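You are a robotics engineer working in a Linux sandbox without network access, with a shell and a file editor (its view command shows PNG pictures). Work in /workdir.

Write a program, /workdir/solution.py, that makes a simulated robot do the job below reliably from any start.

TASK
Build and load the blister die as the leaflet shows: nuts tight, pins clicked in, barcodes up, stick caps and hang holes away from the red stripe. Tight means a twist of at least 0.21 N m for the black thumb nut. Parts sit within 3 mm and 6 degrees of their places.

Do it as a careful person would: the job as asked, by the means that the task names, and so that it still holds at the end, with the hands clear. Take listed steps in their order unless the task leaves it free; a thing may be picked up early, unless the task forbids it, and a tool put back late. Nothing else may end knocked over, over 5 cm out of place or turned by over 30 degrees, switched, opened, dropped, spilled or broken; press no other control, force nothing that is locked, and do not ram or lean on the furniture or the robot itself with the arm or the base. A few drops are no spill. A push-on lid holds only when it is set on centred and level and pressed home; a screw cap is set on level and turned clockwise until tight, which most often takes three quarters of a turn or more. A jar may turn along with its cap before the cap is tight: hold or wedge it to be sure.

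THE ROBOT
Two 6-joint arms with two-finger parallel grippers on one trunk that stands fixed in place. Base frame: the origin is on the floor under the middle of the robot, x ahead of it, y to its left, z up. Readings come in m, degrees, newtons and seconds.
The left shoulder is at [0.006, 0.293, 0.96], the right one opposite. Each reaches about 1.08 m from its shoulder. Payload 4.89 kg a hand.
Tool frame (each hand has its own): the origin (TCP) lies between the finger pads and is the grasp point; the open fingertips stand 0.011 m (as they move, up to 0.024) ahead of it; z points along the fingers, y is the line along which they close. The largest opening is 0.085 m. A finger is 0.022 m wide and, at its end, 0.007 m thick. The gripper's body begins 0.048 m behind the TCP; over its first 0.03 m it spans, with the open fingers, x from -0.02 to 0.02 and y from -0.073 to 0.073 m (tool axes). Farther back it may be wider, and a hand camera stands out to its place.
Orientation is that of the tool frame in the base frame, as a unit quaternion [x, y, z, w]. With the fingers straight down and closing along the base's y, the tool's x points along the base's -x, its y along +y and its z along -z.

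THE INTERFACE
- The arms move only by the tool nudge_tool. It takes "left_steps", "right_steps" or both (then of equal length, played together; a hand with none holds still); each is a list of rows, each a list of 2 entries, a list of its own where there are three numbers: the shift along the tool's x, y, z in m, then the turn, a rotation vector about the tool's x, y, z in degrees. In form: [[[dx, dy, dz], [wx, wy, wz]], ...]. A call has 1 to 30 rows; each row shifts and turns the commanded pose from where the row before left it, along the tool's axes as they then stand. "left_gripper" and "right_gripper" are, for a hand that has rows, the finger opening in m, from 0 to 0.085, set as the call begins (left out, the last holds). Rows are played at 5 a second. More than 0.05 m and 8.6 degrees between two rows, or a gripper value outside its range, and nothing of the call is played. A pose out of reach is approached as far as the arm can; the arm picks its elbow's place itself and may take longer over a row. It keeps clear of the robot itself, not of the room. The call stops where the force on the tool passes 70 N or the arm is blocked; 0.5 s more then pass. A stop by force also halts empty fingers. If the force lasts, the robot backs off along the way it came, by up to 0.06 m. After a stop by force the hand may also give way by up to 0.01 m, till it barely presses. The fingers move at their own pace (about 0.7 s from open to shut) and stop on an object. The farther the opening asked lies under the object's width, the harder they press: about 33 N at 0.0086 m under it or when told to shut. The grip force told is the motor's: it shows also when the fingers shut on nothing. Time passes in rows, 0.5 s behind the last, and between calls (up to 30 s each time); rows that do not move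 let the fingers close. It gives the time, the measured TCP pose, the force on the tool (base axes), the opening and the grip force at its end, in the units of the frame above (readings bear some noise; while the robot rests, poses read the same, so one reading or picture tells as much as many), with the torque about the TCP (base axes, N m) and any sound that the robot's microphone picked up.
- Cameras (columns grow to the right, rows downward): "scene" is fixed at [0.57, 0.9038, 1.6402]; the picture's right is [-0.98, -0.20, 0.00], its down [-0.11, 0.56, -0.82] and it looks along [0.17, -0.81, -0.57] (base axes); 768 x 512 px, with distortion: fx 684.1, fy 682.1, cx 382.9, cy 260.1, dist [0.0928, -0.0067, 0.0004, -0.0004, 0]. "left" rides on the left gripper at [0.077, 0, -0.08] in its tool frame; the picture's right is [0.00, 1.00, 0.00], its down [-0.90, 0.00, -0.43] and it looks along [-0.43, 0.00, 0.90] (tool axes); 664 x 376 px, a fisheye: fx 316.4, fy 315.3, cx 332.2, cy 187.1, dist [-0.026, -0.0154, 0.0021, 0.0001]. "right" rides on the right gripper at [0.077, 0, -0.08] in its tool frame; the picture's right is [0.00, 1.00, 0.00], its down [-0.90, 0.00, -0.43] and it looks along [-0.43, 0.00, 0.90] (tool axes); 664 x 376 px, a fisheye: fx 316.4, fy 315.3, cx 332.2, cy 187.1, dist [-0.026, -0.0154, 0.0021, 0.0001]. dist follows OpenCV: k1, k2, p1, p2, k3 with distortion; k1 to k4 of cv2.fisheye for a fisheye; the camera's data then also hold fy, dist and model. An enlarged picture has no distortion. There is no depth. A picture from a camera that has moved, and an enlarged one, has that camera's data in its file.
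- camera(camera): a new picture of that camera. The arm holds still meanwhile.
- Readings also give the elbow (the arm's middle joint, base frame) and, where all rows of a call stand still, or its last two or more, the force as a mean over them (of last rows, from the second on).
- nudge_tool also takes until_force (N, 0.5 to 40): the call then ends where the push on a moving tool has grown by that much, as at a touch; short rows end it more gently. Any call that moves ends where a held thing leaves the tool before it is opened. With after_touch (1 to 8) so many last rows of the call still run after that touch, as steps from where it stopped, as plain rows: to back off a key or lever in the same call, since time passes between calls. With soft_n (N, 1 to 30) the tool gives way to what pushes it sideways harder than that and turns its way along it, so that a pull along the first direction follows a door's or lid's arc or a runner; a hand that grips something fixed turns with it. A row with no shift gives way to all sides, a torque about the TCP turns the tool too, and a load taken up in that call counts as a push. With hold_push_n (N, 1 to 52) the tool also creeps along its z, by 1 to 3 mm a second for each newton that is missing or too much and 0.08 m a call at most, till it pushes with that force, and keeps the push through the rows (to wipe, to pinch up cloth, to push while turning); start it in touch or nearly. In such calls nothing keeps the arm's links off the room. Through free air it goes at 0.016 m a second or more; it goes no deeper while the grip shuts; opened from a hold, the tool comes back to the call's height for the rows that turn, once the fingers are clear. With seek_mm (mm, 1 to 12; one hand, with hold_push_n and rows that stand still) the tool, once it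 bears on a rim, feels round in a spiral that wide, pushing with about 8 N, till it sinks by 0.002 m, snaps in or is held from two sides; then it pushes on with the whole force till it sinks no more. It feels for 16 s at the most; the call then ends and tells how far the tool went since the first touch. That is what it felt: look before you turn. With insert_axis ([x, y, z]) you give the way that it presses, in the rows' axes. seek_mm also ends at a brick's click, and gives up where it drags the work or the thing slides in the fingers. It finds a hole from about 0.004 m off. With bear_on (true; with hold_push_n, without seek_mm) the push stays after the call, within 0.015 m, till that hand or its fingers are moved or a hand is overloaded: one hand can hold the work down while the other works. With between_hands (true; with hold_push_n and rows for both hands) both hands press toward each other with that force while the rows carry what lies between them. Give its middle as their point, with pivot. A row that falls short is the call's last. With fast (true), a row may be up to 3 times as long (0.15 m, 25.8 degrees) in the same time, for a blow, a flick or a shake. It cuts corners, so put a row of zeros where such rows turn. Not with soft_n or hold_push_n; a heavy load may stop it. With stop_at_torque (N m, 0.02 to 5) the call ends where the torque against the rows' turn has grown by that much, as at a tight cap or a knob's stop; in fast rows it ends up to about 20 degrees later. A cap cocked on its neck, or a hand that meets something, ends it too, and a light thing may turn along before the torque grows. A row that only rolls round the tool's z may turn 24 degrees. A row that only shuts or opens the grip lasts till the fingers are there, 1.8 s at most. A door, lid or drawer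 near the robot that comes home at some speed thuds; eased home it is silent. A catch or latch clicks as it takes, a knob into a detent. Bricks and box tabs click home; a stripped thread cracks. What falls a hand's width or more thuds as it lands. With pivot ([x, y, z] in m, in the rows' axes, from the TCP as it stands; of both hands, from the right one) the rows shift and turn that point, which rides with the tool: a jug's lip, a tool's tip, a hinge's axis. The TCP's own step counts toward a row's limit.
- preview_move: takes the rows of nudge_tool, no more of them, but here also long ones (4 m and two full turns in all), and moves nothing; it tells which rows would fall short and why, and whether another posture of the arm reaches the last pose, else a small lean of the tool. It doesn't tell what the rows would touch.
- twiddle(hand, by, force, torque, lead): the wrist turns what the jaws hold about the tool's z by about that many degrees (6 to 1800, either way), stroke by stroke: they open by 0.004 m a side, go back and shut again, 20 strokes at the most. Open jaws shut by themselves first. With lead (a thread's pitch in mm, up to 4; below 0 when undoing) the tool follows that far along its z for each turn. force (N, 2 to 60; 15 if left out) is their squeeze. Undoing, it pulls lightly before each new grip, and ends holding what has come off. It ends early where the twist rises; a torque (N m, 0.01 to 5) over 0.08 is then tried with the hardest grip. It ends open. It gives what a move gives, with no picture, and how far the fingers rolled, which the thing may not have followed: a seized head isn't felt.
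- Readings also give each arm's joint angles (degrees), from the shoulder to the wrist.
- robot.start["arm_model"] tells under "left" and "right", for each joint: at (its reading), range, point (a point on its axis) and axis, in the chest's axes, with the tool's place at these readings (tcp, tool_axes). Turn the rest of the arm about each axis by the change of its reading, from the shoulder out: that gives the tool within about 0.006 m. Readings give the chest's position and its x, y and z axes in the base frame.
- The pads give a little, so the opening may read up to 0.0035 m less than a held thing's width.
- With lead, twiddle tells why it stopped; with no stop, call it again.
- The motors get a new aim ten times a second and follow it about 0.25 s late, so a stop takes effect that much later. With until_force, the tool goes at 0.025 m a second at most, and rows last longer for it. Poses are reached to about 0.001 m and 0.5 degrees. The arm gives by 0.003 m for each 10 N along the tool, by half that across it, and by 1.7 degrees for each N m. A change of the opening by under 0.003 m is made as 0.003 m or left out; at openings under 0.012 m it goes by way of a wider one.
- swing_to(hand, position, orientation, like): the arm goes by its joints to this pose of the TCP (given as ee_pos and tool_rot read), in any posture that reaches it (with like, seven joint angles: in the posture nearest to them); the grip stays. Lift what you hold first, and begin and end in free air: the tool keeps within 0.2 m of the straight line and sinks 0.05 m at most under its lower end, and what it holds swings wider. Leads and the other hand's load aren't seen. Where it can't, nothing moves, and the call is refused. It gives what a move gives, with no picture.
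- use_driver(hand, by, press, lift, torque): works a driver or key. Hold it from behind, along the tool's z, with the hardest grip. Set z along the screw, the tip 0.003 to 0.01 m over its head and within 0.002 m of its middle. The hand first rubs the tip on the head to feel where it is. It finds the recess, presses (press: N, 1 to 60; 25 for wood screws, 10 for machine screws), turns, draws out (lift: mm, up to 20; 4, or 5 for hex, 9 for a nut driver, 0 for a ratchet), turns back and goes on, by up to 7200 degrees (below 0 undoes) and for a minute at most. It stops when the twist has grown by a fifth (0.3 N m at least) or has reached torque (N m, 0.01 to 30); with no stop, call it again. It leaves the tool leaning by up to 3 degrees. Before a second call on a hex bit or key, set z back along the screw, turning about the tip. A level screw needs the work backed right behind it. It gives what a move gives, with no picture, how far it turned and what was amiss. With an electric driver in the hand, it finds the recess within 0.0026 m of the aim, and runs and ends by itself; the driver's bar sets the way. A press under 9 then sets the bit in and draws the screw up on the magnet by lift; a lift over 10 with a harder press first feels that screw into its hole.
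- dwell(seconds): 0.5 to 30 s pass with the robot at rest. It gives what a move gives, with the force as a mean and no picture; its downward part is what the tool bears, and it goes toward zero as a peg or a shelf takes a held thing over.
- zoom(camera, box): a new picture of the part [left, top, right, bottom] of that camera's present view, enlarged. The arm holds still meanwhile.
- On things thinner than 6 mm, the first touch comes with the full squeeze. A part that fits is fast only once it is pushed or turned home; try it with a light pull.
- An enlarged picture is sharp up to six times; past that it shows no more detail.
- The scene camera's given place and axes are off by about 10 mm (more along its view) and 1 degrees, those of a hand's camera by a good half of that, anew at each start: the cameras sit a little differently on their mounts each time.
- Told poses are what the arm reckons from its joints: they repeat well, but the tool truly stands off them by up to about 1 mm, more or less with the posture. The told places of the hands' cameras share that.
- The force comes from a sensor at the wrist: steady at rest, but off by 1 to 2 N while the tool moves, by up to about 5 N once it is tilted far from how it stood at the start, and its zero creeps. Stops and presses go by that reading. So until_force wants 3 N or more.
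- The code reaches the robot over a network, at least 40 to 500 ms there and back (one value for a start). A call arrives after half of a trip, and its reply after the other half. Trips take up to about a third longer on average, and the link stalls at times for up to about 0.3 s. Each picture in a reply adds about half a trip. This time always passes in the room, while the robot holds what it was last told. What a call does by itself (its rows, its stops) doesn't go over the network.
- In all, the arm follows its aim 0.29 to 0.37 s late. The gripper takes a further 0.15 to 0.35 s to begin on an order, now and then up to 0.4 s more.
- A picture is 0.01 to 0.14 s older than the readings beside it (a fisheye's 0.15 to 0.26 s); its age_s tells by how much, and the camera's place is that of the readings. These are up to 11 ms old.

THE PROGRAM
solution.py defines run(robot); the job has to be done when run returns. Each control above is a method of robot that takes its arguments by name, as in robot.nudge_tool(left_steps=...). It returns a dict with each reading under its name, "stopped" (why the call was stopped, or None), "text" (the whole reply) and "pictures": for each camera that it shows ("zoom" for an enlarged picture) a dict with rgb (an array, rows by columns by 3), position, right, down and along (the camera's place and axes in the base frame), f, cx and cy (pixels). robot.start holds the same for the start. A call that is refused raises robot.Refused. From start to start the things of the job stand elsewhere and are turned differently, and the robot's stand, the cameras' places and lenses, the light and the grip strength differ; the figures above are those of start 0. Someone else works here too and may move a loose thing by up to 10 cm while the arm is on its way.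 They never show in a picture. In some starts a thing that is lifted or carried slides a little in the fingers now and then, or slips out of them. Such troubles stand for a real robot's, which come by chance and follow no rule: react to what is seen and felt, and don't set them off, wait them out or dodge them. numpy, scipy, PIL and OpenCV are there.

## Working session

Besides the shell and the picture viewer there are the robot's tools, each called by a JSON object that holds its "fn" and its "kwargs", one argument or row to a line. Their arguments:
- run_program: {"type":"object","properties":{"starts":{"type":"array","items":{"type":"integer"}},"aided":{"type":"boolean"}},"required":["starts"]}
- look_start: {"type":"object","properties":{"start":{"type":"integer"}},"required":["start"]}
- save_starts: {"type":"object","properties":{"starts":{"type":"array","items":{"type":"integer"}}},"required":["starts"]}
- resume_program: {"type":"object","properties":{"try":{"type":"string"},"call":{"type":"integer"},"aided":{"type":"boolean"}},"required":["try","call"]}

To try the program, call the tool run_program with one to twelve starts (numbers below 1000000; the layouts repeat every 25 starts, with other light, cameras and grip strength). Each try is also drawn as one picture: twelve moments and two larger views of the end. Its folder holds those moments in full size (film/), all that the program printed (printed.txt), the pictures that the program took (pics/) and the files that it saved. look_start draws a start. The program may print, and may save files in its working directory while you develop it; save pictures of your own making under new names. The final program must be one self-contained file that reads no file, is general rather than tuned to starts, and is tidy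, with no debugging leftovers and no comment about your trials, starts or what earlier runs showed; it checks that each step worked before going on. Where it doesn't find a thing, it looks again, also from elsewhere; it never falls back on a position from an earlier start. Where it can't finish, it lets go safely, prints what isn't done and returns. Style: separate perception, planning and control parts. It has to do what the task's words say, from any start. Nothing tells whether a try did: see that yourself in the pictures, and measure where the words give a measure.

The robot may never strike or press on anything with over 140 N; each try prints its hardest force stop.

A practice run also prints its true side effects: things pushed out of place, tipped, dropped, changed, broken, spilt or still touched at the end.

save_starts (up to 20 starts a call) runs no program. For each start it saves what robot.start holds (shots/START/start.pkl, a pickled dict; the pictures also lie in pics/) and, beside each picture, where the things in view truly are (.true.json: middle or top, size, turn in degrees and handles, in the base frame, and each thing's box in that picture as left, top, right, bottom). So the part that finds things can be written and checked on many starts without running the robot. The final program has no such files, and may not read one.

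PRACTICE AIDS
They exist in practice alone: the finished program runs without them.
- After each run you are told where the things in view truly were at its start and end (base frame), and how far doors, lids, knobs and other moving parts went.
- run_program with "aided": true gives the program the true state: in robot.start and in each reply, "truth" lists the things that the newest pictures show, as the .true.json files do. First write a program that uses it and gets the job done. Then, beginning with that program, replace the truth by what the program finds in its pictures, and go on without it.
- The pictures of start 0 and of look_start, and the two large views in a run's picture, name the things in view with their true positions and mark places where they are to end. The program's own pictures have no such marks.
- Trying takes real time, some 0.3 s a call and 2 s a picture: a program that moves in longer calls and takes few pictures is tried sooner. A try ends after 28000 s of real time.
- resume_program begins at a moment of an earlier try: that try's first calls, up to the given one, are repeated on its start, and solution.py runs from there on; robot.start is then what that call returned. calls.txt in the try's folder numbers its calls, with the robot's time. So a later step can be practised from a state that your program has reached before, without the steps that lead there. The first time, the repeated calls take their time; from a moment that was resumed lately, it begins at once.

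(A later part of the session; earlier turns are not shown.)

```bash
cd /workdir/dev; cat src/35_parts.py src/40_find.py src/45_world.py src/50_kin.py
```

```text
# ----------------------------------------------------------------------------
# Perception: what the die and its parts look like
#
# The die's origin lies on the base plate, midway between the studs; its x axis points away from the red stripe,
# and so does each part's in the finished die. Flat parts have their origin in the middle of the top face, round
# ones on their axis. A pin's x axis runs from the shank to the tip, its origin is at the shoulder.
# ----------------------------------------------------------------------------

STUDS = [mm(0, -104, 0), mm(0, 104, 0)]
NESTS = [mm(0, -35.8, 0), mm(0, 35.8, 0)]
PIN_HOLES = [mm(81.8, -35.8, 0), mm(81.8, 35.8, 0), mm(45, 0, 0),
             mm(-45, -71.6, 0), mm(-45, 0, 0), mm(-45, 71.6, 0)]
RACK_HOLES = [mm(-155.55, y, 0) for y in range(-90, 91, 36)]

PIN_UPRIGHT = Pose(mm(0, 0, 0), turn(vec(0, -90, 0)))
PIN_HEAD = turned_corners([(0, 5.9), (12.5, 5.9), (18.8, 3.2)])
PIN_SHANK = turned_corners([(-8, 1.6), (-6, 2.7), (0, 2.7)])


def die_outline(eye):
    plate = rectangle_edges("red", mm(5.7, 0, -0.6), mm(180, 236), 5 * MM)
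    holes = [circle_edges("light", hole, 3.25 * MM, 12, inward=True) for hole in RACK_HOLES]
    rack = [line_edges("red", mm(-175.5, -109, 0), mm(-175.5, 109, 0), vec(-1, 0, 0), 5 * MM)] * int(eye[0] > -0.17)
    return rectangle_edges("red", mm(-77.5, 0, 0.45), mm(6.4, 119.5)) + plate[:1] + plate[2:] + holes + rack


def board_outline(eye):
    edges = rectangle_edges("red", mm(-79, 0, 0), mm(5.9, 120.2), 4 * MM)
    for nest in NESTS:
        edges += rectangle_edges("red", nest, mm(134.4, 50.7), 4 * MM)
    edges += [circle_edges("light", hole, 4.3 * MM, 16, inward=True) for hole in STUDS]
    return edges + [circle_edges("light", hole, 3.05 * MM, 8, inward=True) for hole in PIN_HOLES]


def riser_outline(eye):
    return ([silhouette("red", box_corners(mm(-75, -12.2, -24), mm(75, 12.2, 0)), eye, 4 * MM)]
            + [circle_edges("light", mm(x, 0, 0), 4.3 * MM, 20, inward=True) for x in (-55, 0, 55)])


def nut_outline(eye):
    return [circle_edges("light", mm(0, 0, 0), 6.2 * MM, 32), circle_edges("red", mm(0, 0, 0), 13.8 * MM, 32)]


def pin_outline(eye):
    shank = silhouette("red", PIN_SHANK, eye, 1 * MM)
    bare = shank.points[:, 0] < min(-1.0 * MM, -5.9 * MM * eye[0] / np.hypot(eye[1], eye[2]))
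    return [silhouette("yellow", PIN_HEAD, eye, 1.7 * MM), silhouette("red", PIN_HEAD, eye, 1.9 * MM),
            Edges("red", shank.points[bare], shank.along[bare], shank.outward[bare])]


def blister_outline(eye):
    return (rectangle_edges("white", mm(0, 0, 0), mm(134, 50), 4 * MM)
            + rectangle_edges("red", mm(0, 0, 0), mm(134.4, 50.4), 8 * MM))


def stick_outline(eye):
    return (flank_edges("yellow", -19 * MM, 20 * MM, 12.5 * MM, eye)
            + flank_edges("red", 26 * MM, 51 * MM, 11.6 * MM, eye)
            + flank_edges("white", -51 * MM, -39 * MM, 12.3 * MM, eye)
            + [band_edges("yellow", 20.7 * MM, 12.4 * MM, eye), band_edges("light", 24 * MM, 11.8 * MM, eye)])


def card_outline(eye):
    edge = rectangle_edges("white", mm(0, 0, 0), mm(150.5, 58.5), 3 * MM)
    band = rectangle_edges("yellow", mm(50.4, 0, 0), mm(18, 56), 2 * MM)
    return edge + band[:2]


def standing_pin_outline(eye):
    head = PIN_HEAD @ PIN_UPRIGHT.R.T
    return [silhouette("yellow", head, eye, 1.2 * MM)]


def round_solid(low, high, radius):
    """An upright cylinder, made of three boxes."""
    slat = Solid.of((vec(-0.87 * radius, -radius / 2, low), vec(0.87 * radius, radius / 2, high)))
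    return Solid.union(slat.at(Pose.level(0, 0, 0, yaw)) for yaw in (0, 60, 120))


@dataclass(frozen=True)
class Patch:
    """The patch of colour that gives a part away: its middle, length and width in mm, and the way it runs."""
    colour: str
    middle: tuple
    length: float
    width: float
    yaw: float = 0.0


@dataclass(frozen=True, eq=False)
class Kind:
    name: str
    count: int
    outline: object
    solid: Solid
    height: float               # of the origin over the surface that the part lies on
    period: float               # the turn about z after which it is the same; 0 if it is round
    patch: Patch = None
    perch: Solid = None         # the block that it is laid out on, if any
    rolls: bool = False
    small: bool = False
    good: float = 0.62          # the least share of its outline that has to be found


DIE = Kind("base plate", 1, die_outline, Solid.union(
    [Solid.of((mm(-84.5, -118, -12), mm(96, 118, 0)), (mm(-12, -137, -12), mm(12, 137, -4)),
              (mm(-176, -109.5, -12), mm(-135.5, 109.5, 0)))]
    + [Solid.of((at + mm(-4, -4, 0), at + mm(4, 4, 45)), (at + mm(-59, -4, 0), at + mm(59, 4, 9))) for at in STUDS]),
    12 * MM, 360, Patch("red", (-77.5, 0, 0), 120, 6, 90), good=0.45)
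BOARD = Kind("nest board", 1, board_outline, Solid.of(
    (mm(-84, -118, -10), mm(96, -53.8, 0)), (mm(-84, -17.8, -10), mm(96, 17.8, 0)),
    (mm(-84, 53.8, -10), mm(96, 118, 0)), (mm(-84, -118, -10), mm(-60, 118, 0)), (mm(60, -118, -10), mm(96, 118, 0))),
    10 * MM, 360, Patch("red", (-79, 0, 0), 120, 6, 90), perch=Solid.of((mm(-84, -118, -30), mm(96, 118, -10))))
RISER = Kind("riser bar", 2, riser_outline, Solid.of((mm(-75, -12, -24), mm(75, 12, 0))),
             24 * MM, 180, Patch("brown", (0, 0, -6), 150, 30), good=0.68)
CARD = Kind("card", 2, card_outline, Solid.of((mm(-75, -29, -1), mm(75, 29, 0))),
            0.7 * MM, 360, Patch("yellow", (50.4, 0, 0), 58, 18, 90),
            perch=Solid.of((mm(-60, -22, -18.7), mm(60, 22, -0.7))), good=0.7)
BLISTER = Kind("blister", 2, blister_outline, Solid.of(
    (mm(-67, -25, -1), mm(67, 25, 0)), (mm(-58, -17, -31), mm(58, 17, 0))), 31 * MM, 180, good=0.75)
STICK = Kind("glue stick", 2, stick_outline, Solid.of((mm(-52.5, -12, -12), mm(52.5, 12, 12))),
             12 * MM, 360, Patch("yellow", (-3, 0, 7), 47, 24), rolls=True)
NUT = Kind("thumb nut", 2, nut_outline, round_solid(-16 * MM, 0.0, 14 * MM),
           16 * MM, 0, Patch("yellow", (0, 0, 0), 11, 11), small=True)
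PIN = Kind("guide pin", 6, pin_outline, Solid.of(
    (mm(0, -6, -6), mm(13, 6, 6)), (mm(13, -4.5, -4.5), mm(19, 4.5, 4.5)), (mm(-8, -3, -3), mm(0, 3, 3))),
    6 * MM, 360, Patch("yellow", (8.5, 0, 0), 18, 11), rolls=True, small=True)
STANDING_PIN = Kind("standing guide pin", 6, standing_pin_outline, round_solid(0.0, 19 * MM, 6 * MM),
                    0.0, 0, small=True, good=0.5)
LOOSE_KINDS = [BOARD, RISER, CARD, STICK, BLISTER, NUT, PIN]

# ----------------------------------------------------------------------------
# Perception: finding parts in a picture
# ----------------------------------------------------------------------------

# Each colour: its masks from the red and yellow cues, a loose one and a strict one.
COLOURS = {
    "red": lambda red, yellow: [red > 0.26],
    "brown": lambda red, yellow: [(red > least) & (red < 0.3) & (yellow < most)
                                  for least, most in ((0.05, 0.16), (0.08, 0.23))],
    "yellow": lambda red, yellow: [(yellow > least) & (red < 0.24) for least in (0.17, 0.32)],
}


def colour_patches(picture, colour):
    """The pixels of each patch of one colour."""
    key = colour + " patches"
    if key not in picture.cache:
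        picture.cache[key] = []
        for mask in COLOURS[colour](picture.cue("red"), picture.cue("yellow")):
            labels, _ = ndimage.label(cv2.morphologyEx(mask.astype(np.uint8), cv2.MORPH_CLOSE, np.ones((3, 3))))
            for label, box in enumerate(ndimage.find_objects(labels), 1):
                pixels = np.argwhere(labels[box] == label)[:, ::-1] + (box[1].start, box[0].start)
                if len(pixels) > 20:
                    picture.cache[key].append(pixels[::1 + len(pixels) // 2000])
    return picture.cache[key]


def patch_guesses(picture, kind, z):
    """For each patch that may be the kind's, the poses at height `z` that would put it there."""
    patch = kind.patch
    for pixels in colour_patches(picture, patch.colour):
        points = picture.on_plane(pixels, z + patch.middle[2] * MM)
        spread, axes = np.linalg.eigh(np.cov(points[:, :2].T))
        width, length = np.sqrt(12 * np.maximum(spread, 0)) / MM
        if 0.5 < length / patch.length < 1.6 and 0.5 < width / patch.width < 1.8:
            yaws = {0: [0], 180: [0], 360: [0, 180]}[kind.period] + ([60, 120, 240, 300] if kind is PIN else [])
            unseen = (patch.length - length) / 2 * MM * vec(*axes[:, 1], 0)
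            middles = points.mean(0) + np.outer([0, -1, 1] if patch.length - length > 12 else [0], unseen)
            yield [Pose(middle, spin(bearing(axes[:, 1]) - patch.yaw + yaw)) @ Pose.level(*-mm(*patch.middle))
                   for middle in middles for yaw in yaws]


def rectangle_guesses(picture, kind, z, cell=2 * MM, half=170):
    """Places where a pale rectangle of the kind's size may lie, from a top view that is turned step by step."""
    middle = picture.on_plane(picture.centre + vec(0, -60), z)
    a, b = np.rint(kind.solid.halves[0, :2] / cell).astype(int)
    grid = np.stack([*np.mgrid[-half:half, -half:half], np.zeros((2 * half, 2 * half))], -1) * cell
    pixels = picture.project(middle + grid)
    view = sample(cv2.blur(picture.cue("white"), (3, 3)), pixels)
    peaks = []
    for yaw in range(0, 180, 3):
        turned = cv2.warpAffine(view, cv2.getRotationMatrix2D((half, half), -yaw, 1), view.shape)
        rise = [np.tanh(12 * np.gradient(turned, axis=axis)) for axis in (0, 1)]
        ends, sides = cv2.blur(rise[0], (2 * b, 1)), cv2.blur(rise[1], (1, 2 * a))
        edges = np.stack([np.roll(ends, a, 0), -np.roll(ends, -a, 0), np.roll(sides, b, 1), -np.roll(sides, -b, 1)])
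        score = edges.mean(0) + 0.5 * edges.min(0)
        for i, j in np.argwhere((score > 0.55) & (score == cv2.dilate(score, np.ones((15, 15))))):
            peaks.append((score[i, j], Pose(middle, spin(yaw)) @ Pose.level(*grid[i, j])))
    kept = []
    for _, pose in sorted(peaks, key=lambda peak: -peak[0]):
        if all(pose.gap(other)[0] > 30 * MM for other in kept):
            kept.append(pose)
    return [[pose] for pose in kept[:6]]


def in_sight(picture, kind, pose):
    """The share of a part's outline that lies in the picture and isn't hidden by the hand."""
    points = np.concatenate([edges.points for edges in kind.outline(pose.inv(picture.pose.p))])
    return picture.shows(picture.project(pose(points))).mean()


def fit_part(pictures, kind, pose, search=6 * MM, freedom=LEVEL):
    """Fits a part near `pose`; returns its pose and how well it fits, from 0 to 1."""
    if kind.period == 0:
        freedom = freedom[freedom[:, 5] == 0]
    pose, share = fit_edges(pictures, pose, kind.outline, freedom, search)
    return pose, share * min(1.0, max(in_sight(picture, kind, pose) for picture in pictures) / 0.55)


def find_parts(picture, kind, z, allowed):
    """The poses and fits of all parts of a kind that lie level at height `z` and at `allowed` places."""
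    found = []
    for guesses in (patch_guesses if kind.patch else rectangle_guesses)(picture, kind, z):
        guesses = [guess for guess in guesses if allowed(guess)]
        if guesses and all(pose.gap(guess)[0] > 7 * MM for pose, _ in found for guess in guesses):
            fits = [fit_part([picture], kind, guess, (3 if kind.small else 8) * MM) for guess in guesses]
            pose, share = max(fits, key=lambda fit: fit[1])
            if share > kind.good:
                found.append((pose, share))
    return found


def refit(picture, kind, pose):
    """Fits a part near where it was last seen; a pin may turn out to lie the other way round."""
    guesses = [pose, pose @ Pose.level(17 * MM, 0, 0, 180)] if kind is PIN else [pose]
    fits = [fit_part([picture], kind, guess, (4 if kind.small else 6) * MM) for guess in guesses]
    return max(fits, key=lambda fit: fit[1])


def find_die(picture):
    """The base plate's rough pose in a picture from a camera that isn't calibrated yet, or None."""
    best, least = None, 0.6
    for guesses in patch_guesses(picture, DIE, TABLE + DIE.height):
        for guess in guesses:
            pose, _ = fit_edges([picture], guess, DIE.outline, LEVEL, 16 * MM)
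            _, share = fit_part([picture], DIE, pose, 5 * MM, LEVEL_ANY_HEIGHT)
            if share > least:
                best, least = pose, share
    return best

# ----------------------------------------------------------------------------
# Perception: what is known about the table
# ----------------------------------------------------------------------------

@dataclass(eq=False)
class Part:
    kind: Kind
    pose: Pose
    grain: float = 0.0          # the size of a pixel in the sharpest look at it
    state: str = "loose"        # or "held", "racked", "home"

    @property
    def solid(self):
        return self.kind.solid.at(self.pose)


class World:
    """The die, the fixed things round it and the parts seen so far."""
    WORK_AREA = (mm(-240, -640, -100), mm(235, 540, 100))
    TABLE_TOP = (mm(-240, -800, -70), mm(700, 800, -12))

    def __init__(self, die):
        self.die, self.parts = die, []
        self.table = Solid.of(self.TABLE_TOP).at(die)
        self.fixtures = [DIE.solid.at(die)]
        self.backdrop = self.walls([170 * MM], [0.0], 600 * MM)

    def standing(self, without=None):
        """All that stands on the table."""
        parts = [part.solid for part in self.parts if part is not without and part.state != "held"]
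        return Solid.union([*self.fixtures, *parts])

    def obstacles(self, without=None):
        return Solid.union([self.backdrop, self.standing(without)])

    def room(self):
        return Solid.union([self.table, self.obstacles()])

    def loose(self, kind):
        return [part for part in self.parts if part.kind is kind and part.state == "loose"]

    def missing(self, kind):
        kinds = (PIN, STANDING_PIN) if kind is PIN else (kind,)
        return kind.count - sum(part.kind in kinds for part in self.parts)

    def forget(self, part):
        self.parts = [other for other in self.parts if other is not part]

    def hidden(self, picture, point, without=None):
        """Whether a known thing stands at this point or between it and the camera."""
        ray = point + np.arange(2 * MM, 80 * MM, 3 * MM)[:, None] * unit(picture.pose.p - point)
        return self.standing(without).distance(ray).min() < 0.5 * MM

    @staticmethod
    def grain(picture, pose):
        """The size of a pixel on the table at that place, as far as it shows detail."""
        line = picture.pose.p - pose.p
        return np.linalg.norm(line) / picture.f / unit(line)[2]

    def observe(self, picture):
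        """Brings the loose parts up to date with a picture."""
        for kind in LOOSE_KINDS:
            for part in self.loose(kind):
                self.follow(picture, part)
        for kind in LOOSE_KINDS:
            finds = [find for z in self.heights(kind)
                     for find in find_parts(picture, kind, z, lambda guess: self.may_lie(picture, kind, guess))]
            for pose, _ in sorted(finds, key=lambda find: -find[1]):
                if self.may_lie(picture, kind, pose):
                    self.add(Part(kind, pose, self.grain(picture, pose)))

    @staticmethod
    def heights(kind):
        perched = [TABLE - (kind.perch.middles - kind.perch.halves)[0, 2]] if kind.perch else []
        return perched + [TABLE + kind.height]

    def may_lie(self, picture, kind, pose):
        middle = pose(kind.solid.middles[0] * vec(1, 1, 0))
        if Solid.of(self.WORK_AREA).at(self.die).distance(middle) > 0 or self.grain(picture, pose) > 1.6 * MM:
            return False
        if kind.small and (self.hidden(picture, middle) or in_sight(picture, kind, pose) < 0.95):
            return False
        if any(part.solid.grown(mm(0, 0, 30)).clearance(kind.solid.at(pose)) < -4 * MM for part in self.loose(kind)):
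            return False
        others = Solid.union([DIE.solid.at(self.die), *(part.solid for part in self.parts
                                                        if kind.small or not part.kind.small)])
        return kind.solid.at(pose).clearance(others) > -4 * MM

    def add(self, part):
        """Takes in a newly seen part; small ones that it covers were a mistake."""
        self.parts = [other for other in self.parts
                      if other.state != "loose" or other.solid.clearance(part.solid) > -4 * MM] + [part]
        if part.kind.perch and part.pose.p[2] > TABLE + part.kind.height + 10 * MM:
            if Solid.union(self.fixtures).distance(part.pose.raised(-14 * MM).p) > 0:
                self.fixtures.append(part.kind.perch.at(part.pose))

    def follow(self, picture, part):
        """Refines a part that the picture shows well, or forgets it if it is no longer there."""
        kind, grain = part.kind, self.grain(picture, part.pose)
        if (grain > 1.2 * MM or in_sight(picture, kind, part.pose) < (0.98 if kind.small else 0.7)
                or self.hidden(picture, part.pose.p, part)):
            return
        pose, share = refit(picture, kind, part.pose)
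        if share > kind.good:
            if grain < 1.3 * part.grain or pose.gap(part.pose)[0] > 4 * grain + 2 * MM:
                part.pose, part.grain = pose, grain
        elif grain < 1.3 * part.grain or share < 0.4:
            self.forget(part)

    def map_backdrop(self, pictures):
        """Marks what stands behind the parts: in each strip, all beyond the farthest bit of bare mat."""
        ahead, across = np.arange(100, 340, 4) * MM, np.arange(-520, 520, 10) * MM
        grid = self.die(np.stack([*np.meshgrid(ahead, across), np.full((len(across), len(ahead)), -12 * MM)], -1))
        free = np.zeros(grid.shape[:2], bool)
        for picture in pictures:
            pixels = picture.project(grid)
            green = picture.shows(pixels) & (sample(picture.cue("red"), pixels) < -0.06)
            free |= ndimage.binary_opening(green, np.ones((2, 3)))
        for part in self.parts:
            free |= part.solid.distance(grid * vec(1, 1, 0) + UP * part.pose.p[2]) < 15 * MM
        feet = np.where(free, ahead, ahead[0]).max(1).reshape(-1, 4).min(1)
        self.backdrop = self.walls(feet, across.reshape(-1, 4).mean(1), 40 * MM)

    def walls(self, feet, places, width):
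        """Strips of wall that lean back from these places on the table."""
        wall = Solid.of((vec(0, -width / 2, 0), vec(0.2, width / 2, 0.3)))
        return Solid.union(wall.at(self.die @ Pose(vec(foot, y, -DIE.height), turn(vec(0, 18, 0))))
                           for foot, y in zip(feet, places))

# ----------------------------------------------------------------------------
# Planning: reach
# ----------------------------------------------------------------------------

class Reach:
    """Closed-form reach of one arm."""
    STRETCH, FOLD, ROLL_LIMIT, WRIST_BEND = 0.817, 0.25, 175.0, 0.3
    WRIST_ASIDE, WRIST_AHEAD, TOOL_LENGTH = 0.134, 0.100, 0.242

    def __init__(self, start, side):
        self.sign = 1.0 if side == "right" else -1.0
        self.base = np.array(start["arm_model"][side]["point"][0]) + start["chest position"]

    def solve(self, tool):
        """Shoulder-to-wrist distance, the wrist's roll (counter-clockwise from above), the arm's bearing."""
        axis = tool.R[:, 2]
        wrist = tool.p - self.TOOL_LENGTH * axis - self.base
        aside = np.degrees(np.arcsin(min(1.0, self.WRIST_ASIDE / np.hypot(*wrist[:2]))))
        swing = bearing(wrist) - self.sign * aside
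        link = unit(np.cross(axis, heading(swing + 90)))
        elbow_line = wrist - self.WRIST_AHEAD * link
        ahead = -tool.R[:, 0]
        roll = np.degrees(np.arctan2(np.cross(ahead, link) @ axis, link @ ahead))
        return np.hypot(elbow_line @ heading(swing), elbow_line[2]), roll, swing

    def margin(self, tool):
        """How far the pose lies inside the arm's reach; negative outside it, past the wrist's stop or straight."""
        stretch, roll, swing = self.solve(tool)
        bend = np.linalg.norm(np.cross(tool.R[:, 2], heading(swing + 90)))
        return min(self.STRETCH - stretch, stretch - self.FOLD, (self.ROLL_LIMIT - abs(roll)) * 2 * MM,
                   (bend - self.WRIST_BEND) * 0.2)

    def split(self, tool):
        """An orientation as a lean from straight down and a yaw that doesn't wrap at the wrist's stop."""
        axis = tool.R[:, 2]
        hinge = np.cross(-UP, axis)
        lean = hinge / max(np.linalg.norm(hinge), 1e-9) * np.degrees(np.arctan2(np.linalg.norm(hinge), -axis[2]))
        yaw = bearing((turn(-lean) @ tool.R @ HAND_DOWN)[:, 0])
        _, roll, swing = self.solve(tool)
        return lean, swing + roll + wrap(yaw - swing - roll)

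    def line(self, start, end, shift, angle):
        """Poses along a straight move in steps of at most this size, turning the way round that the wrist allows."""
        (lean0, yaw0), (lean1, yaw1) = self.split(start), self.split(end)
        least = max(start.gap(end)[0] / shift, np.hypot(np.linalg.norm(lean1 - lean0), yaw1 - yaw0) / angle)
        for steps in count(int(least) + 1):
            poses = [Pose(start.p + t * (end.p - start.p),
                          turn(lean0 + t * (lean1 - lean0)) @ spin(yaw0 + t * (yaw1 - yaw0)) @ HAND_DOWN)
                     for t in np.arange(1, steps + 1) / steps]
            if all(a.gap(b)[1] <= angle for a, b in zip([start] + poses, poses)):
                return poses
```

```bash
cd /workdir/dev; cat src/55_grips.py src/57_relay.py src/60_paths.py src/70_control.py src/75_handling.py
```

```text
# ----------------------------------------------------------------------------
# Planning: grips
# ----------------------------------------------------------------------------

PLAY = 6 * MM                   # how much wider than a part the fingers stand before they shut and after they let go
HOVER = 60 * MM                 # how high over a grip the hand looks, and how far it then moves straight down and up


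@dataclass(frozen=True, eq=False)
class Grip:
    tool: Pose                  # in the part's frame
    width: float                # of the part between the pads
    shut: float                 # the opening asked for while it is held
    cost: float


def pinch(point, depth, width, yaw, tilt):
    """The tool pose whose pads are centred on a level line through `point` and reach `depth` below it."""
    side, slope = np.sign(tilt), np.radians(abs(tilt))
    chord = min(0.022 / np.cos(slope), depth / max(np.sin(slope) * np.cos(slope), 1e-9))
    top = vec(0.011 * side, 0, fingertip(width) - depth / np.cos(slope))
    on_pad = top + chord / 2 * vec(-side * np.cos(slope), 0, np.sin(slope))
    return hand_pose(point, yaw, tilt) @ Pose(-on_pad, np.eye(3))


def pinches(width, squeeze, points, depths, yaws, tilts):
    """Grips in all combinations; lengths are in mm, and each table maps its choices to their costs."""
    return [Grip(pinch(mm(*point), depth * MM, width * MM, yaw, tilt), width * MM, (width - squeeze) * MM,
                 points[point] + depths[depth] + yaws[yaw] + tilts[tilt])
            for point, depth, yaw, tilt in product(points, depths, yaws, tilts)]


def pin_grips():
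    """Grips that leave a pin's shank and shoulder free, then those that only serve to lay it elsewhere."""
    grips = []
    for grip in pinches(11.8, 11, {(0, 0, 0): 0}, {4.6: 0, 3: 1}, {180: 0}, {10: 0.1, 15: 0, 20: 0.2, 27: 0.8}):
        lowest = Solid.of(*hand_boxes(grip.width)[:1]).at(grip.tool)
        grips.append(replace(grip, tool=grip.tool.shifted(vec(0.5 * MM - lowest.corners[:, 0].min(), 0, 0))))
    along = {(7, 0, 0): 1, (13, 0, 0): 1.5, (0, 0, 0): 1.5}
    return (grips + pinches(11.8, 11, along, {4.6: 0, 3: 1}, EITHER_WAY, SLANTS)
            + pinches(26.8, 9, {(5.4, y, 0): 3 + abs(y) / 8 for y in (0, -8, 8)}, {4: 0}, {90: 0, -90: 0}, SLANTS))


EITHER_WAY = {0: 0, 180: 0}
SLANTS = {tilt: abs(tilt) / 20 for tilt in (0, 10, -10, 20, -20, 28, -30, -40)}
GRIPS = {
    RISER: pinches(24, 12, {(0, 0, -12): 0, (-20, 0, -12): 1.5, (20, 0, -12): 1.5}, {7: 0, -2: 2}, EITHER_WAY, SLANTS),
    BOARD: pinches(35.6, 12, {(7, 0, -5): 0}, {3.5: 0}, EITHER_WAY, SLANTS),
    NUT: pinches(28, 12, {(0, 0, -8): 0}, {4.5: 0}, {0: 0}, SLANTS) + pinches(28, 12, {(0, 0, -1): 3}, {2: 0}, {0: 0}, SLANTS),
    PIN: pin_grips(),
    STANDING_PIN: pinches(11.8, 11, {(0, 0, 8): 0}, {5: 0}, {0: 0}, SLANTS),
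    STICK: pinches(24, 2.5, {(0, 0, 0): 0}, {3.5: 0}, EITHER_WAY, SLANTS),
    BLISTER: pinches(50, 3, {(0, 0, -0.5): 0, (-15, 0, -0.5): 1, (15, 0, -0.5): 1}, {4: 0}, EITHER_WAY, SLANTS),
    CARD: pinches(58, 1.5, {(0, 0, -0.3): 0, (-15, 0, -0.3): 1, (15, 0, -0.3): 1}, {4: 0}, EITHER_WAY, SLANTS),
}


def likenesses(kind, pose):
    """The poses at which a part looks as it does at `pose`, each with the cost of handling it that way."""
    if kind.rolls:
        upright = abs(pose.R[2, 0]) > 0.9
        return [(pose @ Pose(vec(0, 0, 0), turn(vec(roll, 0, 0))), 0.0 if upright else abs(roll) / 14)
                for roll in (range(0, 360, 10) if upright else (0, 10, -10, 20, -20))]
    return [(pose @ Pose.level(0, 0, 0, yaw), 0.0) for yaw in range(0, 360, kind.period or 15)]


@dataclass(frozen=True, eq=False)
class Stance:
    """A grip on a part that stands at `pose`."""
    grip: Grip
    pose: Pose
    cost: float

    @property
    def tool(self):
        return self.pose @ self.grip.tool


class Site:
    """A place of a part, with the ways in which one arm can hold it there."""

    def __init__(self, reach, kind, pose, table, obstacles):
        self.reach, self.table, self.obstacles = reach, table, obstacles.near(pose.p, 0.35)
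        self.poses, self.known = likenesses(kind, pose), {}

    def stance(self, grip):
        """The cheapest stance with this grip from which the hand can rise, or None."""
        if grip not in self.known:
            hand, best = Solid.of(*hand_boxes(grip.width + PLAY)), None
            for stance in sorted(self.within_reach(grip), key=lambda stance: stance.cost):
                if best and stance.cost >= best.cost:
                    break
                gap = self.gap(hand.at(stance.tool))
                cost = stance.cost + max(0.0, 2 - gap / (3 * MM))
                if gap > 0.8 * MM and (not best or cost < best.cost):
                    best = replace(stance, cost=cost)
            self.known[grip] = best
        return self.known[grip]

    def within_reach(self, grip):
        for pose, cost in self.poses:
            tool = pose @ grip.tool
            margin = min(self.reach.margin(tool), self.reach.margin(tool.raised(HOVER)))
            if margin > 3 * MM:
                roll = abs(self.reach.solve(tool)[1])
                yield Stance(grip, pose, cost + roll / 180 + max(0.0, 1 - margin / (25 * MM)))

    def gap(self, hand):
        if hand.clearance(self.table) < 0.8 * MM:
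            return 0.0
        return min(hand.at(Pose(UP * rise, np.eye(3))).clearance(self.obstacles) for rise in (0, HOVER / 3, HOVER))


@dataclass(frozen=True, eq=False)
class Transfer:
    """One arm takes a part at one site and sets it down at another."""
    pick: Stance
    place: Stance

    @property
    def cost(self):
        return self.pick.grip.cost + self.pick.cost + self.place.cost


def plan_transfer(kind, source, target):
    """The cheapest transfer between two sites of one arm, or None."""
    best = None
    for grip in sorted(GRIPS[kind], key=lambda grip: grip.cost):
        if best and grip.cost >= best.cost:
            break
        first, second = sorted((source, target), key=lambda site: grip not in site.known)
        if first.stance(grip) and second.stance(grip):
            transfer = Transfer(source.stance(grip), target.stance(grip))
            if not best or transfer.cost < best.cost:
                best = transfer
    return best

# ----------------------------------------------------------------------------
# Planning: handing a part on by way of the table
# ----------------------------------------------------------------------------

def site(reach, world, kind, pose, without=None):
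    return Site(reach, kind, pose, world.table, world.obstacles(without))


def free_places(world, part):
    """Poses on the bare table for a part, the handiest first."""
    kind, obstacles = part.kind, world.obstacles(part)
    side = np.sign(world.die.inv(part.pose.p)[1])
    spots = [mm(x, y, 0) for x in range(-200, 120, 25) for y in range(-500, 501, 25)]
    spots.sort(key=lambda spot: np.linalg.norm(spot - mm(-150, 200 * side, 0)))
    yaws = sorted(range(-180, 180, 30), key=abs) if kind.period else [0]
    on_table = world.table.grown(mm(-30, -150, 100))
    for spot in spots:
        middle = world.die(spot) * vec(1, 1, 0) + UP * (TABLE + kind.height)
        if obstacles.distance(middle) > 30 * MM and on_table.distance(middle) < -min(kind.solid.halves[0, 0], 0.03):
            for pose in (Pose(middle, world.die.R @ spin(yaw)) for yaw in yaws if -90 <= yaw < 90 or kind.period > 180):
                if kind.solid.at(pose).clearance(obstacles) > 12 * MM:
                    yield pose


def plan_relay(arms, world, part, target, tries=150):
    """An arm and its transfer of the part to a place from which the first arm can take it to `target`, or None."""
    sources = {arm: site(arm.reach, world, part.kind, part.pose, part) for arm in arms}
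    able = [arm for arm in arms if any(sources[arm].stance(grip) for grip in GRIPS[part.kind])]
    plans = []
    for pose in islice(free_places(world, part), tries if able else 0):
        stops = {arm: site(arm.reach, world, part.kind, pose, part) for arm in arms}
        onward = plan_transfer(part.kind, stops[arms[0]], target)
        for arm in able if onward else []:
            if transfer := plan_transfer(part.kind, sources[arm], stops[arm]):
                plans.append((transfer.cost + onward.cost, arm, transfer))
        if len(plans) >= 8:
            break
    return min(plans, key=lambda plan: plan[0])[1:] if plans else None

# ----------------------------------------------------------------------------
# Planning: views and routes
# ----------------------------------------------------------------------------

CRUISE = TABLE + 95 * MM        # nothing of the hand or its load comes lower than this on a longer move


def view_of(reach, lens, world, target, yaw, slant, distance):
    """A tool pose from which the camera faces `target`, leaning outward as far as the reach needs; or None."""
    hinge = np.cross(-UP, unit((target - reach.base) * vec(1, 1, 0)))
    hand = Solid.of(*hand_boxes(0.085))
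    for lean in range(0, 60, 5):
        tool = Pose(vec(0, 0, 0), turn(hinge * lean) @ hand_pose(target, yaw, slant).R)
        tool = tool.shifted(target - (tool @ lens.mount)(UP * distance))
        if (reach.margin(tool) > 10 * MM and hand.at(tool).corners[:, 2].min() > CRUISE - 10 * MM
                and hand.at(tool).clearance(world.backdrop) > 15 * MM):
            return tool
    return None


def line_is_clear(reach, body, room, start, end, gap):
    """Whether a straight move stays within reach and keeps `gap` from the room, or what its ends leave of it."""
    gap = min(gap, *(body.at(pose).clearance(room) - 2 * MM for pose in (start, end)))
    margin = min(0.0, reach.margin(start), reach.margin(end)) - 1 * MM
    return all(reach.margin(pose) > margin and body.at(pose).clearance(room) > gap
               for pose in reach.line(start, end, 20 * MM, 6.0))


def plan_route(reach, body, room, start, end):
    """Waypoints that take `body`, given in the tool frame, from start to end; None if there is no clear way."""
    distance, angle = start.gap(end)
    if distance < 50 * MM and angle < 30 and line_is_clear(reach, body, room, start, end, 10 * MM):
        return [end]
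    for lift, pull in sorted(product((0, 0.03, 0.07, 0.12), (0, 0.03, 0.07, 0.15)), key=sum):
        ups = [pose.raised(max(0.0, CRUISE - body.at(pose).corners[:, 2].min()) + lift) for pose in (start, end)]
        ins = [pose.shifted(pull * unit((reach.base - pose.p) * vec(1, 1, 0))) for pose in ups]
        lowest = min(body.at(pose).corners[:, 2].min() for pose in reach.line(*ins, 40 * MM, 10.0))
        waypoints = [start, *ins, end]
        if (lowest > CRUISE - 10 * MM and min(reach.margin(pose) for pose in ins) > 0
                and all(line_is_clear(reach, body, room, a, b, 15 * MM) for a, b in zip(waypoints, waypoints[1:]))):
            return waypoints[1:]
    return None

# ----------------------------------------------------------------------------
# Control: one arm
# ----------------------------------------------------------------------------

class Trouble(Exception):
    """A step went wrong in a way that another attempt may mend."""


class Arm:
    """One arm with its gripper and camera."""
    ROW_TIME, ROW_SHIFT, ROW_TURN, ROWS = 0.2, 0.048, 8.4, 30

    def __init__(self, robot, side):
        self.robot, self.side = robot, side
        self.reach, self.lens = Reach(robot.start, side), Lens(robot.start, side)
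        self.reply = robot.start
        self.aim, self.sounds = self.pose, []

    def read(self, name):
        return self.reply[f"{self.side}_{name}"]

    @property
    def pose(self):
        return Pose(np.array(self.read("ee_pos")), Rotation.from_quat(self.read("tool_rot")).as_matrix())

    @property
    def opening(self):
        return self.read("grip_width")

    @property
    def force(self):
        return np.array(self.read("wrist_force"))

    def note(self, reply):
        self.reply = reply
        self.sounds += [line for line in reply["text"].splitlines() if line.startswith("heard")]

    def play(self, poses, opening=None, rest=0, **options):
        """Runs through the poses, one a row; returns why it was stopped, or None."""
        poses = list(poses)
        poses += (poses[-1:] or [self.aim]) * rest
        while poses:
            batch, poses = poses[:self.ROWS], poses[self.ROWS:]
            steps = [a.inv @ b for a, b in zip([self.aim] + batch, batch)]
            call = {self.side + "_steps": [[step.p.tolist(), turn_of(step.R).round(6).tolist()] for step in steps]}
            if opening is not None:
                call[self.side + "_gripper"], opening = float(np.clip(opening, 0.0, 0.085)), None
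            self.note(self.robot.nudge_tool(**call, **options))
            self.aim = batch[-1]
            if self.reply["stopped"] or "hold_push_n" in options:
                self.aim = self.pose
                return self.reply["stopped"]
        return None

    def rows(self, start, waypoints, speed):
        poses = [start]
        for waypoint in waypoints:
            if max(poses[-1].gap(waypoint)) > 1e-5:
                poses += self.reach.line(poses[-1], waypoint, min(self.ROW_SHIFT, speed * self.ROW_TIME), self.ROW_TURN)
        return poses[1:]

    def move(self, *waypoints, speed=0.24, **options):
        """Moves through free air."""
        if stopped := self.play(self.rows(self.aim, waypoints, speed), **options):
            raise Trouble(f"the {self.side} arm was stopped: {stopped}")

    def settle(self, tool, tolerance=0.25 * MM, speed=0.08):
        """Moves to a pose and works off what the joints fall short of it."""
        self.move(tool, speed=speed, rest=1)
        for _ in range(3):
            miss = self.pose.p - tool.p
            self.aim = self.pose
            if np.linalg.norm(miss * vec(1, 1, 0.4)) < tolerance and self.pose.gap(tool)[1] < 0.2:
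                break
            self.move(tool, rest=1)

    def feel_down(self, tool, force, speed=0.025):
        """Goes down to a pose unless it meets this force first; returns how far above the pose it ended."""
        self.play(self.rows(self.aim, [tool], speed), until_force=force)
        return self.pose.p[2] - tool.p[2]

    def seek(self, push, width):
        """Presses straight down and feels round for a hole."""
        self.play([], rest=3, hold_push_n=push, seek_mm=width / MM, insert_axis=(self.aim.R.T @ -UP).tolist())

    def set_fingers(self, opening):
        self.play([], opening, rest=1)

    def twiddle(self, angle, **options):
        self.note(self.robot.twiddle(hand=self.side, by=angle, **options))
        self.aim = self.pose

    def look(self, points=None):
        """An enlarged picture round `points`; without them, the widest square one."""
        least = self.lens.size[1] if points is None else 56
        points = (self.aim @ self.lens.mount)(UP) if points is None else points
        reply = self.robot.zoom(camera=self.side, box=self.lens.box_round(self.aim, points, least))
        return Picture(reply["pictures"]["zoom"], self.lens, self.opening)

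# ----------------------------------------------------------------------------
# Control: looking round, and carrying parts
# ----------------------------------------------------------------------------

@dataclass(eq=False)
class Load:
    """A part in a hand."""
    part: Part
    grip: Grip
    held: Pose                  # the part's pose in the tool frame


class Bench:
    """Both arms at the table. One works at a time while the other is parked; the right one builds."""
    FIRST_VIEWS = [(0.82, -0.2), (0.72, -0.3), (0.8, -0.05), (0.8, -0.45), (0.65, -0.1)]
    CALIBRATION_VIEWS = [(0, -20, 0.34), (0, 0, 0.23), (80, 0, 0.23), (80, -10, 0.32), (150, 0, 0.28),
                         (-100, -10, 0.32), (-100, 0, 0.23)]

    def __init__(self, robot):
        self.right, self.left = Arm(robot, "right"), Arm(robot, "left")
        self.arm, self.load, self.world = self.right, None, None

    @staticmethod
    def parking(arm):
        return hand_pose(vec(0.5, -0.5 * arm.reach.sign, 1.05))

    def use(self, arm):
        if arm is not self.arm:
            self.travel(self.parking(self.arm))
            self.arm = arm

    def travel(self, tool, opening=None):
        """Takes the working hand to a pose by a clear route, and lets it come to rest."""
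        arm = self.arm
        body = [Solid.of(*hand_boxes(max(arm.opening, opening or 0)))]
        body += [self.load.part.kind.solid.at(self.load.held)] if self.load else []
        waypoints = plan_route(arm.reach, Solid.union(body), self.world.room(), arm.aim, tool)
        if waypoints is None:
            raise Trouble("there is no clear way for the hand")
        arm.move(*waypoints, opening=opening, rest=2)

    def look_at(self, target, yaw=0, slant=-10, distance=0.34):
        """A wide picture of a place on the table; None if the working arm can't get one."""
        tool = view_of(self.arm.reach, self.arm.lens, self.world, target, yaw, slant, distance)
        if tool is None:
            return None
        self.travel(tool, 0.085)
        return self.arm.look()

    def locate_die(self):
        self.left.move(self.parking(self.left))
        for x, y in self.FIRST_VIEWS:
            self.right.move(hand_pose(vec(x, y, 1.04), 0, -10), opening=0.085, rest=2)
            picture = self.right.look()
            self.right.lens.balance(picture)
            if die := find_die(picture):
                self.world = World(die)
                return
        raise Trouble("the base plate is not to be seen")

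    def calibrate(self, yaw, farther):
        """Finds the working camera's mount, and the die's place, from several looks at the die."""
        arm, die, pictures = self.arm, self.world.die, []
        for turn_on in (0, 25, -25):
            views = (self.look_at(die(mm(-38, 0, 0)), yaw + turn_on + view_yaw, slant, distance + farther)
                     for view_yaw, slant, distance in self.CALIBRATION_VIEWS)
            pictures += [picture for picture in views if picture]
            arm.lens.mount = arm.lens.told
            pose, misfit = calibrate(arm.lens, pictures, die, DIE.outline)
            if misfit < 1.2:
                return pose, pictures
        raise Trouble(f"the {arm.side} camera's pictures of the base plate don't agree")

    def survey(self):
        """Calibrates both cameras and maps the table."""
        self.locate_die()
        die, pictures = self.calibrate(0, 0.0)
        self.world = World(die)
        pictures += self.sweep([(-130, 0), (-130, -240), (-130, -480), (110, -480), (110, -240), (110, 0)])
        self.use(self.left)
        left_side = self.sweep([(-130, 400), (-130, 220), (110, 400), (110, 220)])
        self.left.lens.balance(left_side[0])
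        self.calibrate(-40, 0.03)
        for picture in pictures + left_side:
            self.world.observe(picture)
            picture.cache.clear()
        self.world.map_backdrop(pictures + left_side)

    def sweep(self, spots):
        pictures = [self.look_at(self.world.die(mm(x, y, -12))) for x, y in spots]
        return [picture for picture in pictures if picture]

    def search(self, kind, near):
        """Looks round, first near a place and then all over the table, till one more part of a kind is known."""
        wanted = self.world.missing(kind) - 1
        spots = [self.world.die(mm(x, y, -12)) for x in (-160, -30, 100) for y in range(-540, 460, 140)]
        spots.sort(key=lambda spot: np.linalg.norm(spot - near))
        looks = [(near, 0, 0.3), (near, 90, 0.24), (near, -90, 0.24)]
        for spot, yaw, distance in looks + [(spot, yaw, 0.26) for yaw in (0, 100) for spot in spots]:
            self.use(self.left if self.world.die.inv(spot)[1] > 0.3 else self.right)
            if picture := self.look_at(spot, yaw, -10, distance):
                self.world.observe(picture)
            if self.world.missing(kind) <= wanted:
                return
        raise Trouble(f"a {kind.name} is not to be found")

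    def site(self, kind, pose, without=None):
        return site(self.arm.reach, self.world, kind, pose, without)

    def close_look(self, kind, pose):
        margin = 25 * MM if kind.small else 10 * MM
        return self.arm.look(kind.solid.at(pose).grown(margin * vec(1, 1, 0)).corners)

    def inspect(self, part):
        """Looks at a part from where the hand stands and brings its pose up to date."""
        picture = self.close_look(part.kind, part.pose)
        pose, share = refit(picture, part.kind, part.pose)
        if share < part.kind.good:
            self.world.forget(part)
            self.arm.move(self.arm.aim.at_height(max(self.arm.aim.p[2], TABLE + 0.09)), speed=0.1, rest=2)
            self.world.observe(self.arm.look())
            raise Trouble(f"a {part.kind.name} is no longer where it was seen")
        part.pose, part.grain = pose, self.world.grain(picture, pose)

    def line_up(self, part, target):
        """Hovers over a part and looks again till the plan to take it to `target` holds; None if it no longer does."""
        for looks in range(5):
            transfer = plan_transfer(part.kind, self.site(part.kind, part.pose, part), target)
            if transfer is None:
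                return None
            above = transfer.pick.tool.raised(HOVER)
            distance, angle = above.gap(self.arm.aim)
            if looks and distance < 15 * MM and angle < 25:
                return transfer
            self.travel(above, transfer.pick.grip.width + PLAY)
            self.inspect(part)
        return transfer

    def take(self, part, stance):
        """Grips a part from the hover above it and lifts it."""
        arm, tool, grip, seen = self.arm, stance.tool, stance.grip, part.pose
        arm.move(tool.raised(HOVER - 10 * MM), opening=grip.width + PLAY)
        arm.settle(tool.raised(25 * MM), 0.5 * MM)
        self.inspect(part)
        if part.pose.gap(seen)[0] > 2.5 * MM or part.pose.gap(seen)[1] > 10:
            arm.move(tool.raised(HOVER), speed=0.1, rest=1)
            raise Trouble(f"a {part.kind.name} has shifted")
        if arm.feel_down(tool, 5.0) > 2.5 * MM:
            arm.move(tool.raised(HOVER), speed=0.08, rest=1)
            raise Trouble(f"the fingers met something beside a {part.kind.name}")
        arm.set_fingers(grip.shut)
        if arm.opening < grip.width - 4 * MM:
            arm.set_fingers(grip.width + PLAY)
            arm.move(tool.raised(HOVER), speed=0.08, rest=1)
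            raise Trouble(f"the fingers shut beside a {part.kind.name}")
        held = arm.pose.inv @ stance.pose
        self.load = Load(part, grip, replace(grip.tool.inv, p=held.p * vec(1, 0, 1) + grip.tool.inv.p * vec(0, 1, 0)))
        part.state = "held"
        arm.move(tool.raised(15 * MM), speed=0.04)
        arm.move(tool.raised(HOVER), speed=0.12, rest=1)

    def let_go(self, pose, state):
        """Opens the fingers, notes the part at `pose` and rises to the hover above it."""
        arm, load = self.arm, self.load
        arm.set_fingers(load.grip.width + PLAY)
        load.part.pose, load.part.state, self.load = pose, state, None
        arm.move(arm.aim.raised(15 * MM), speed=0.05)
        arm.move(arm.aim.raised(HOVER - 15 * MM), speed=0.12, rest=2)

    def fetch(self, kind, goal):
        """Gets a part into the right hand so that it can be set at `goal`; returns the pose to give it there."""
        for _ in range(5):
            if not self.world.loose(kind):
                self.search(kind, goal.p)
            target = site(self.right.reach, self.world, kind, goal)
            plans = [(transfer.cost, part) for part in self.world.loose(kind) if (transfer := plan_transfer(
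                kind, site(self.right.reach, self.world, kind, part.pose, part), target))]
            if not plans:
                self.relay(kind, target)
                continue
            _, part = min(plans, key=lambda plan: plan[0])
            self.use(self.right)
            if transfer := self.line_up(part, target):
                self.take(part, transfer.pick)
                return transfer.place.pose
        raise Trouble(f"no grip on a {kind.name} serves")

    def relay(self, kind, target):
        """Lays a part of this kind at a place on the table from which the right hand can take it to `target`."""
        for part in self.world.loose(kind):
            if plan := plan_relay([self.right, self.left], self.world, part, target):
                arm, transfer = plan
                self.use(arm)
                if transfer := self.line_up(part, self.site(kind, transfer.place.pose.levelled, part)):
                    self.take(part, transfer.pick)
                    self.lay_down(transfer.place.pose)
                return
        raise Trouble(f"no {kind.name} can be reached")

    def lay_down(self, pose):
        tool = pose @ self.load.held.inv
        self.travel(tool.raised(HOVER))
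        self.arm.move(tool.raised(15 * MM), speed=0.1)
        self.arm.feel_down(tool, 4.0)
        self.let_go(pose.levelled, "loose")

    def check_load(self):
        """Looks how the part sits in the fingers."""
        load, kind = self.load, self.load.part.kind
        picture = self.close_look(kind, self.arm.aim @ load.held)
        pose, share = fit_edges([picture], picture.tool @ load.held, kind.outline, IN_THE_GRIP, 4 * MM)
        if share > 0.5:
            load.held = picture.tool.inv @ pose
```

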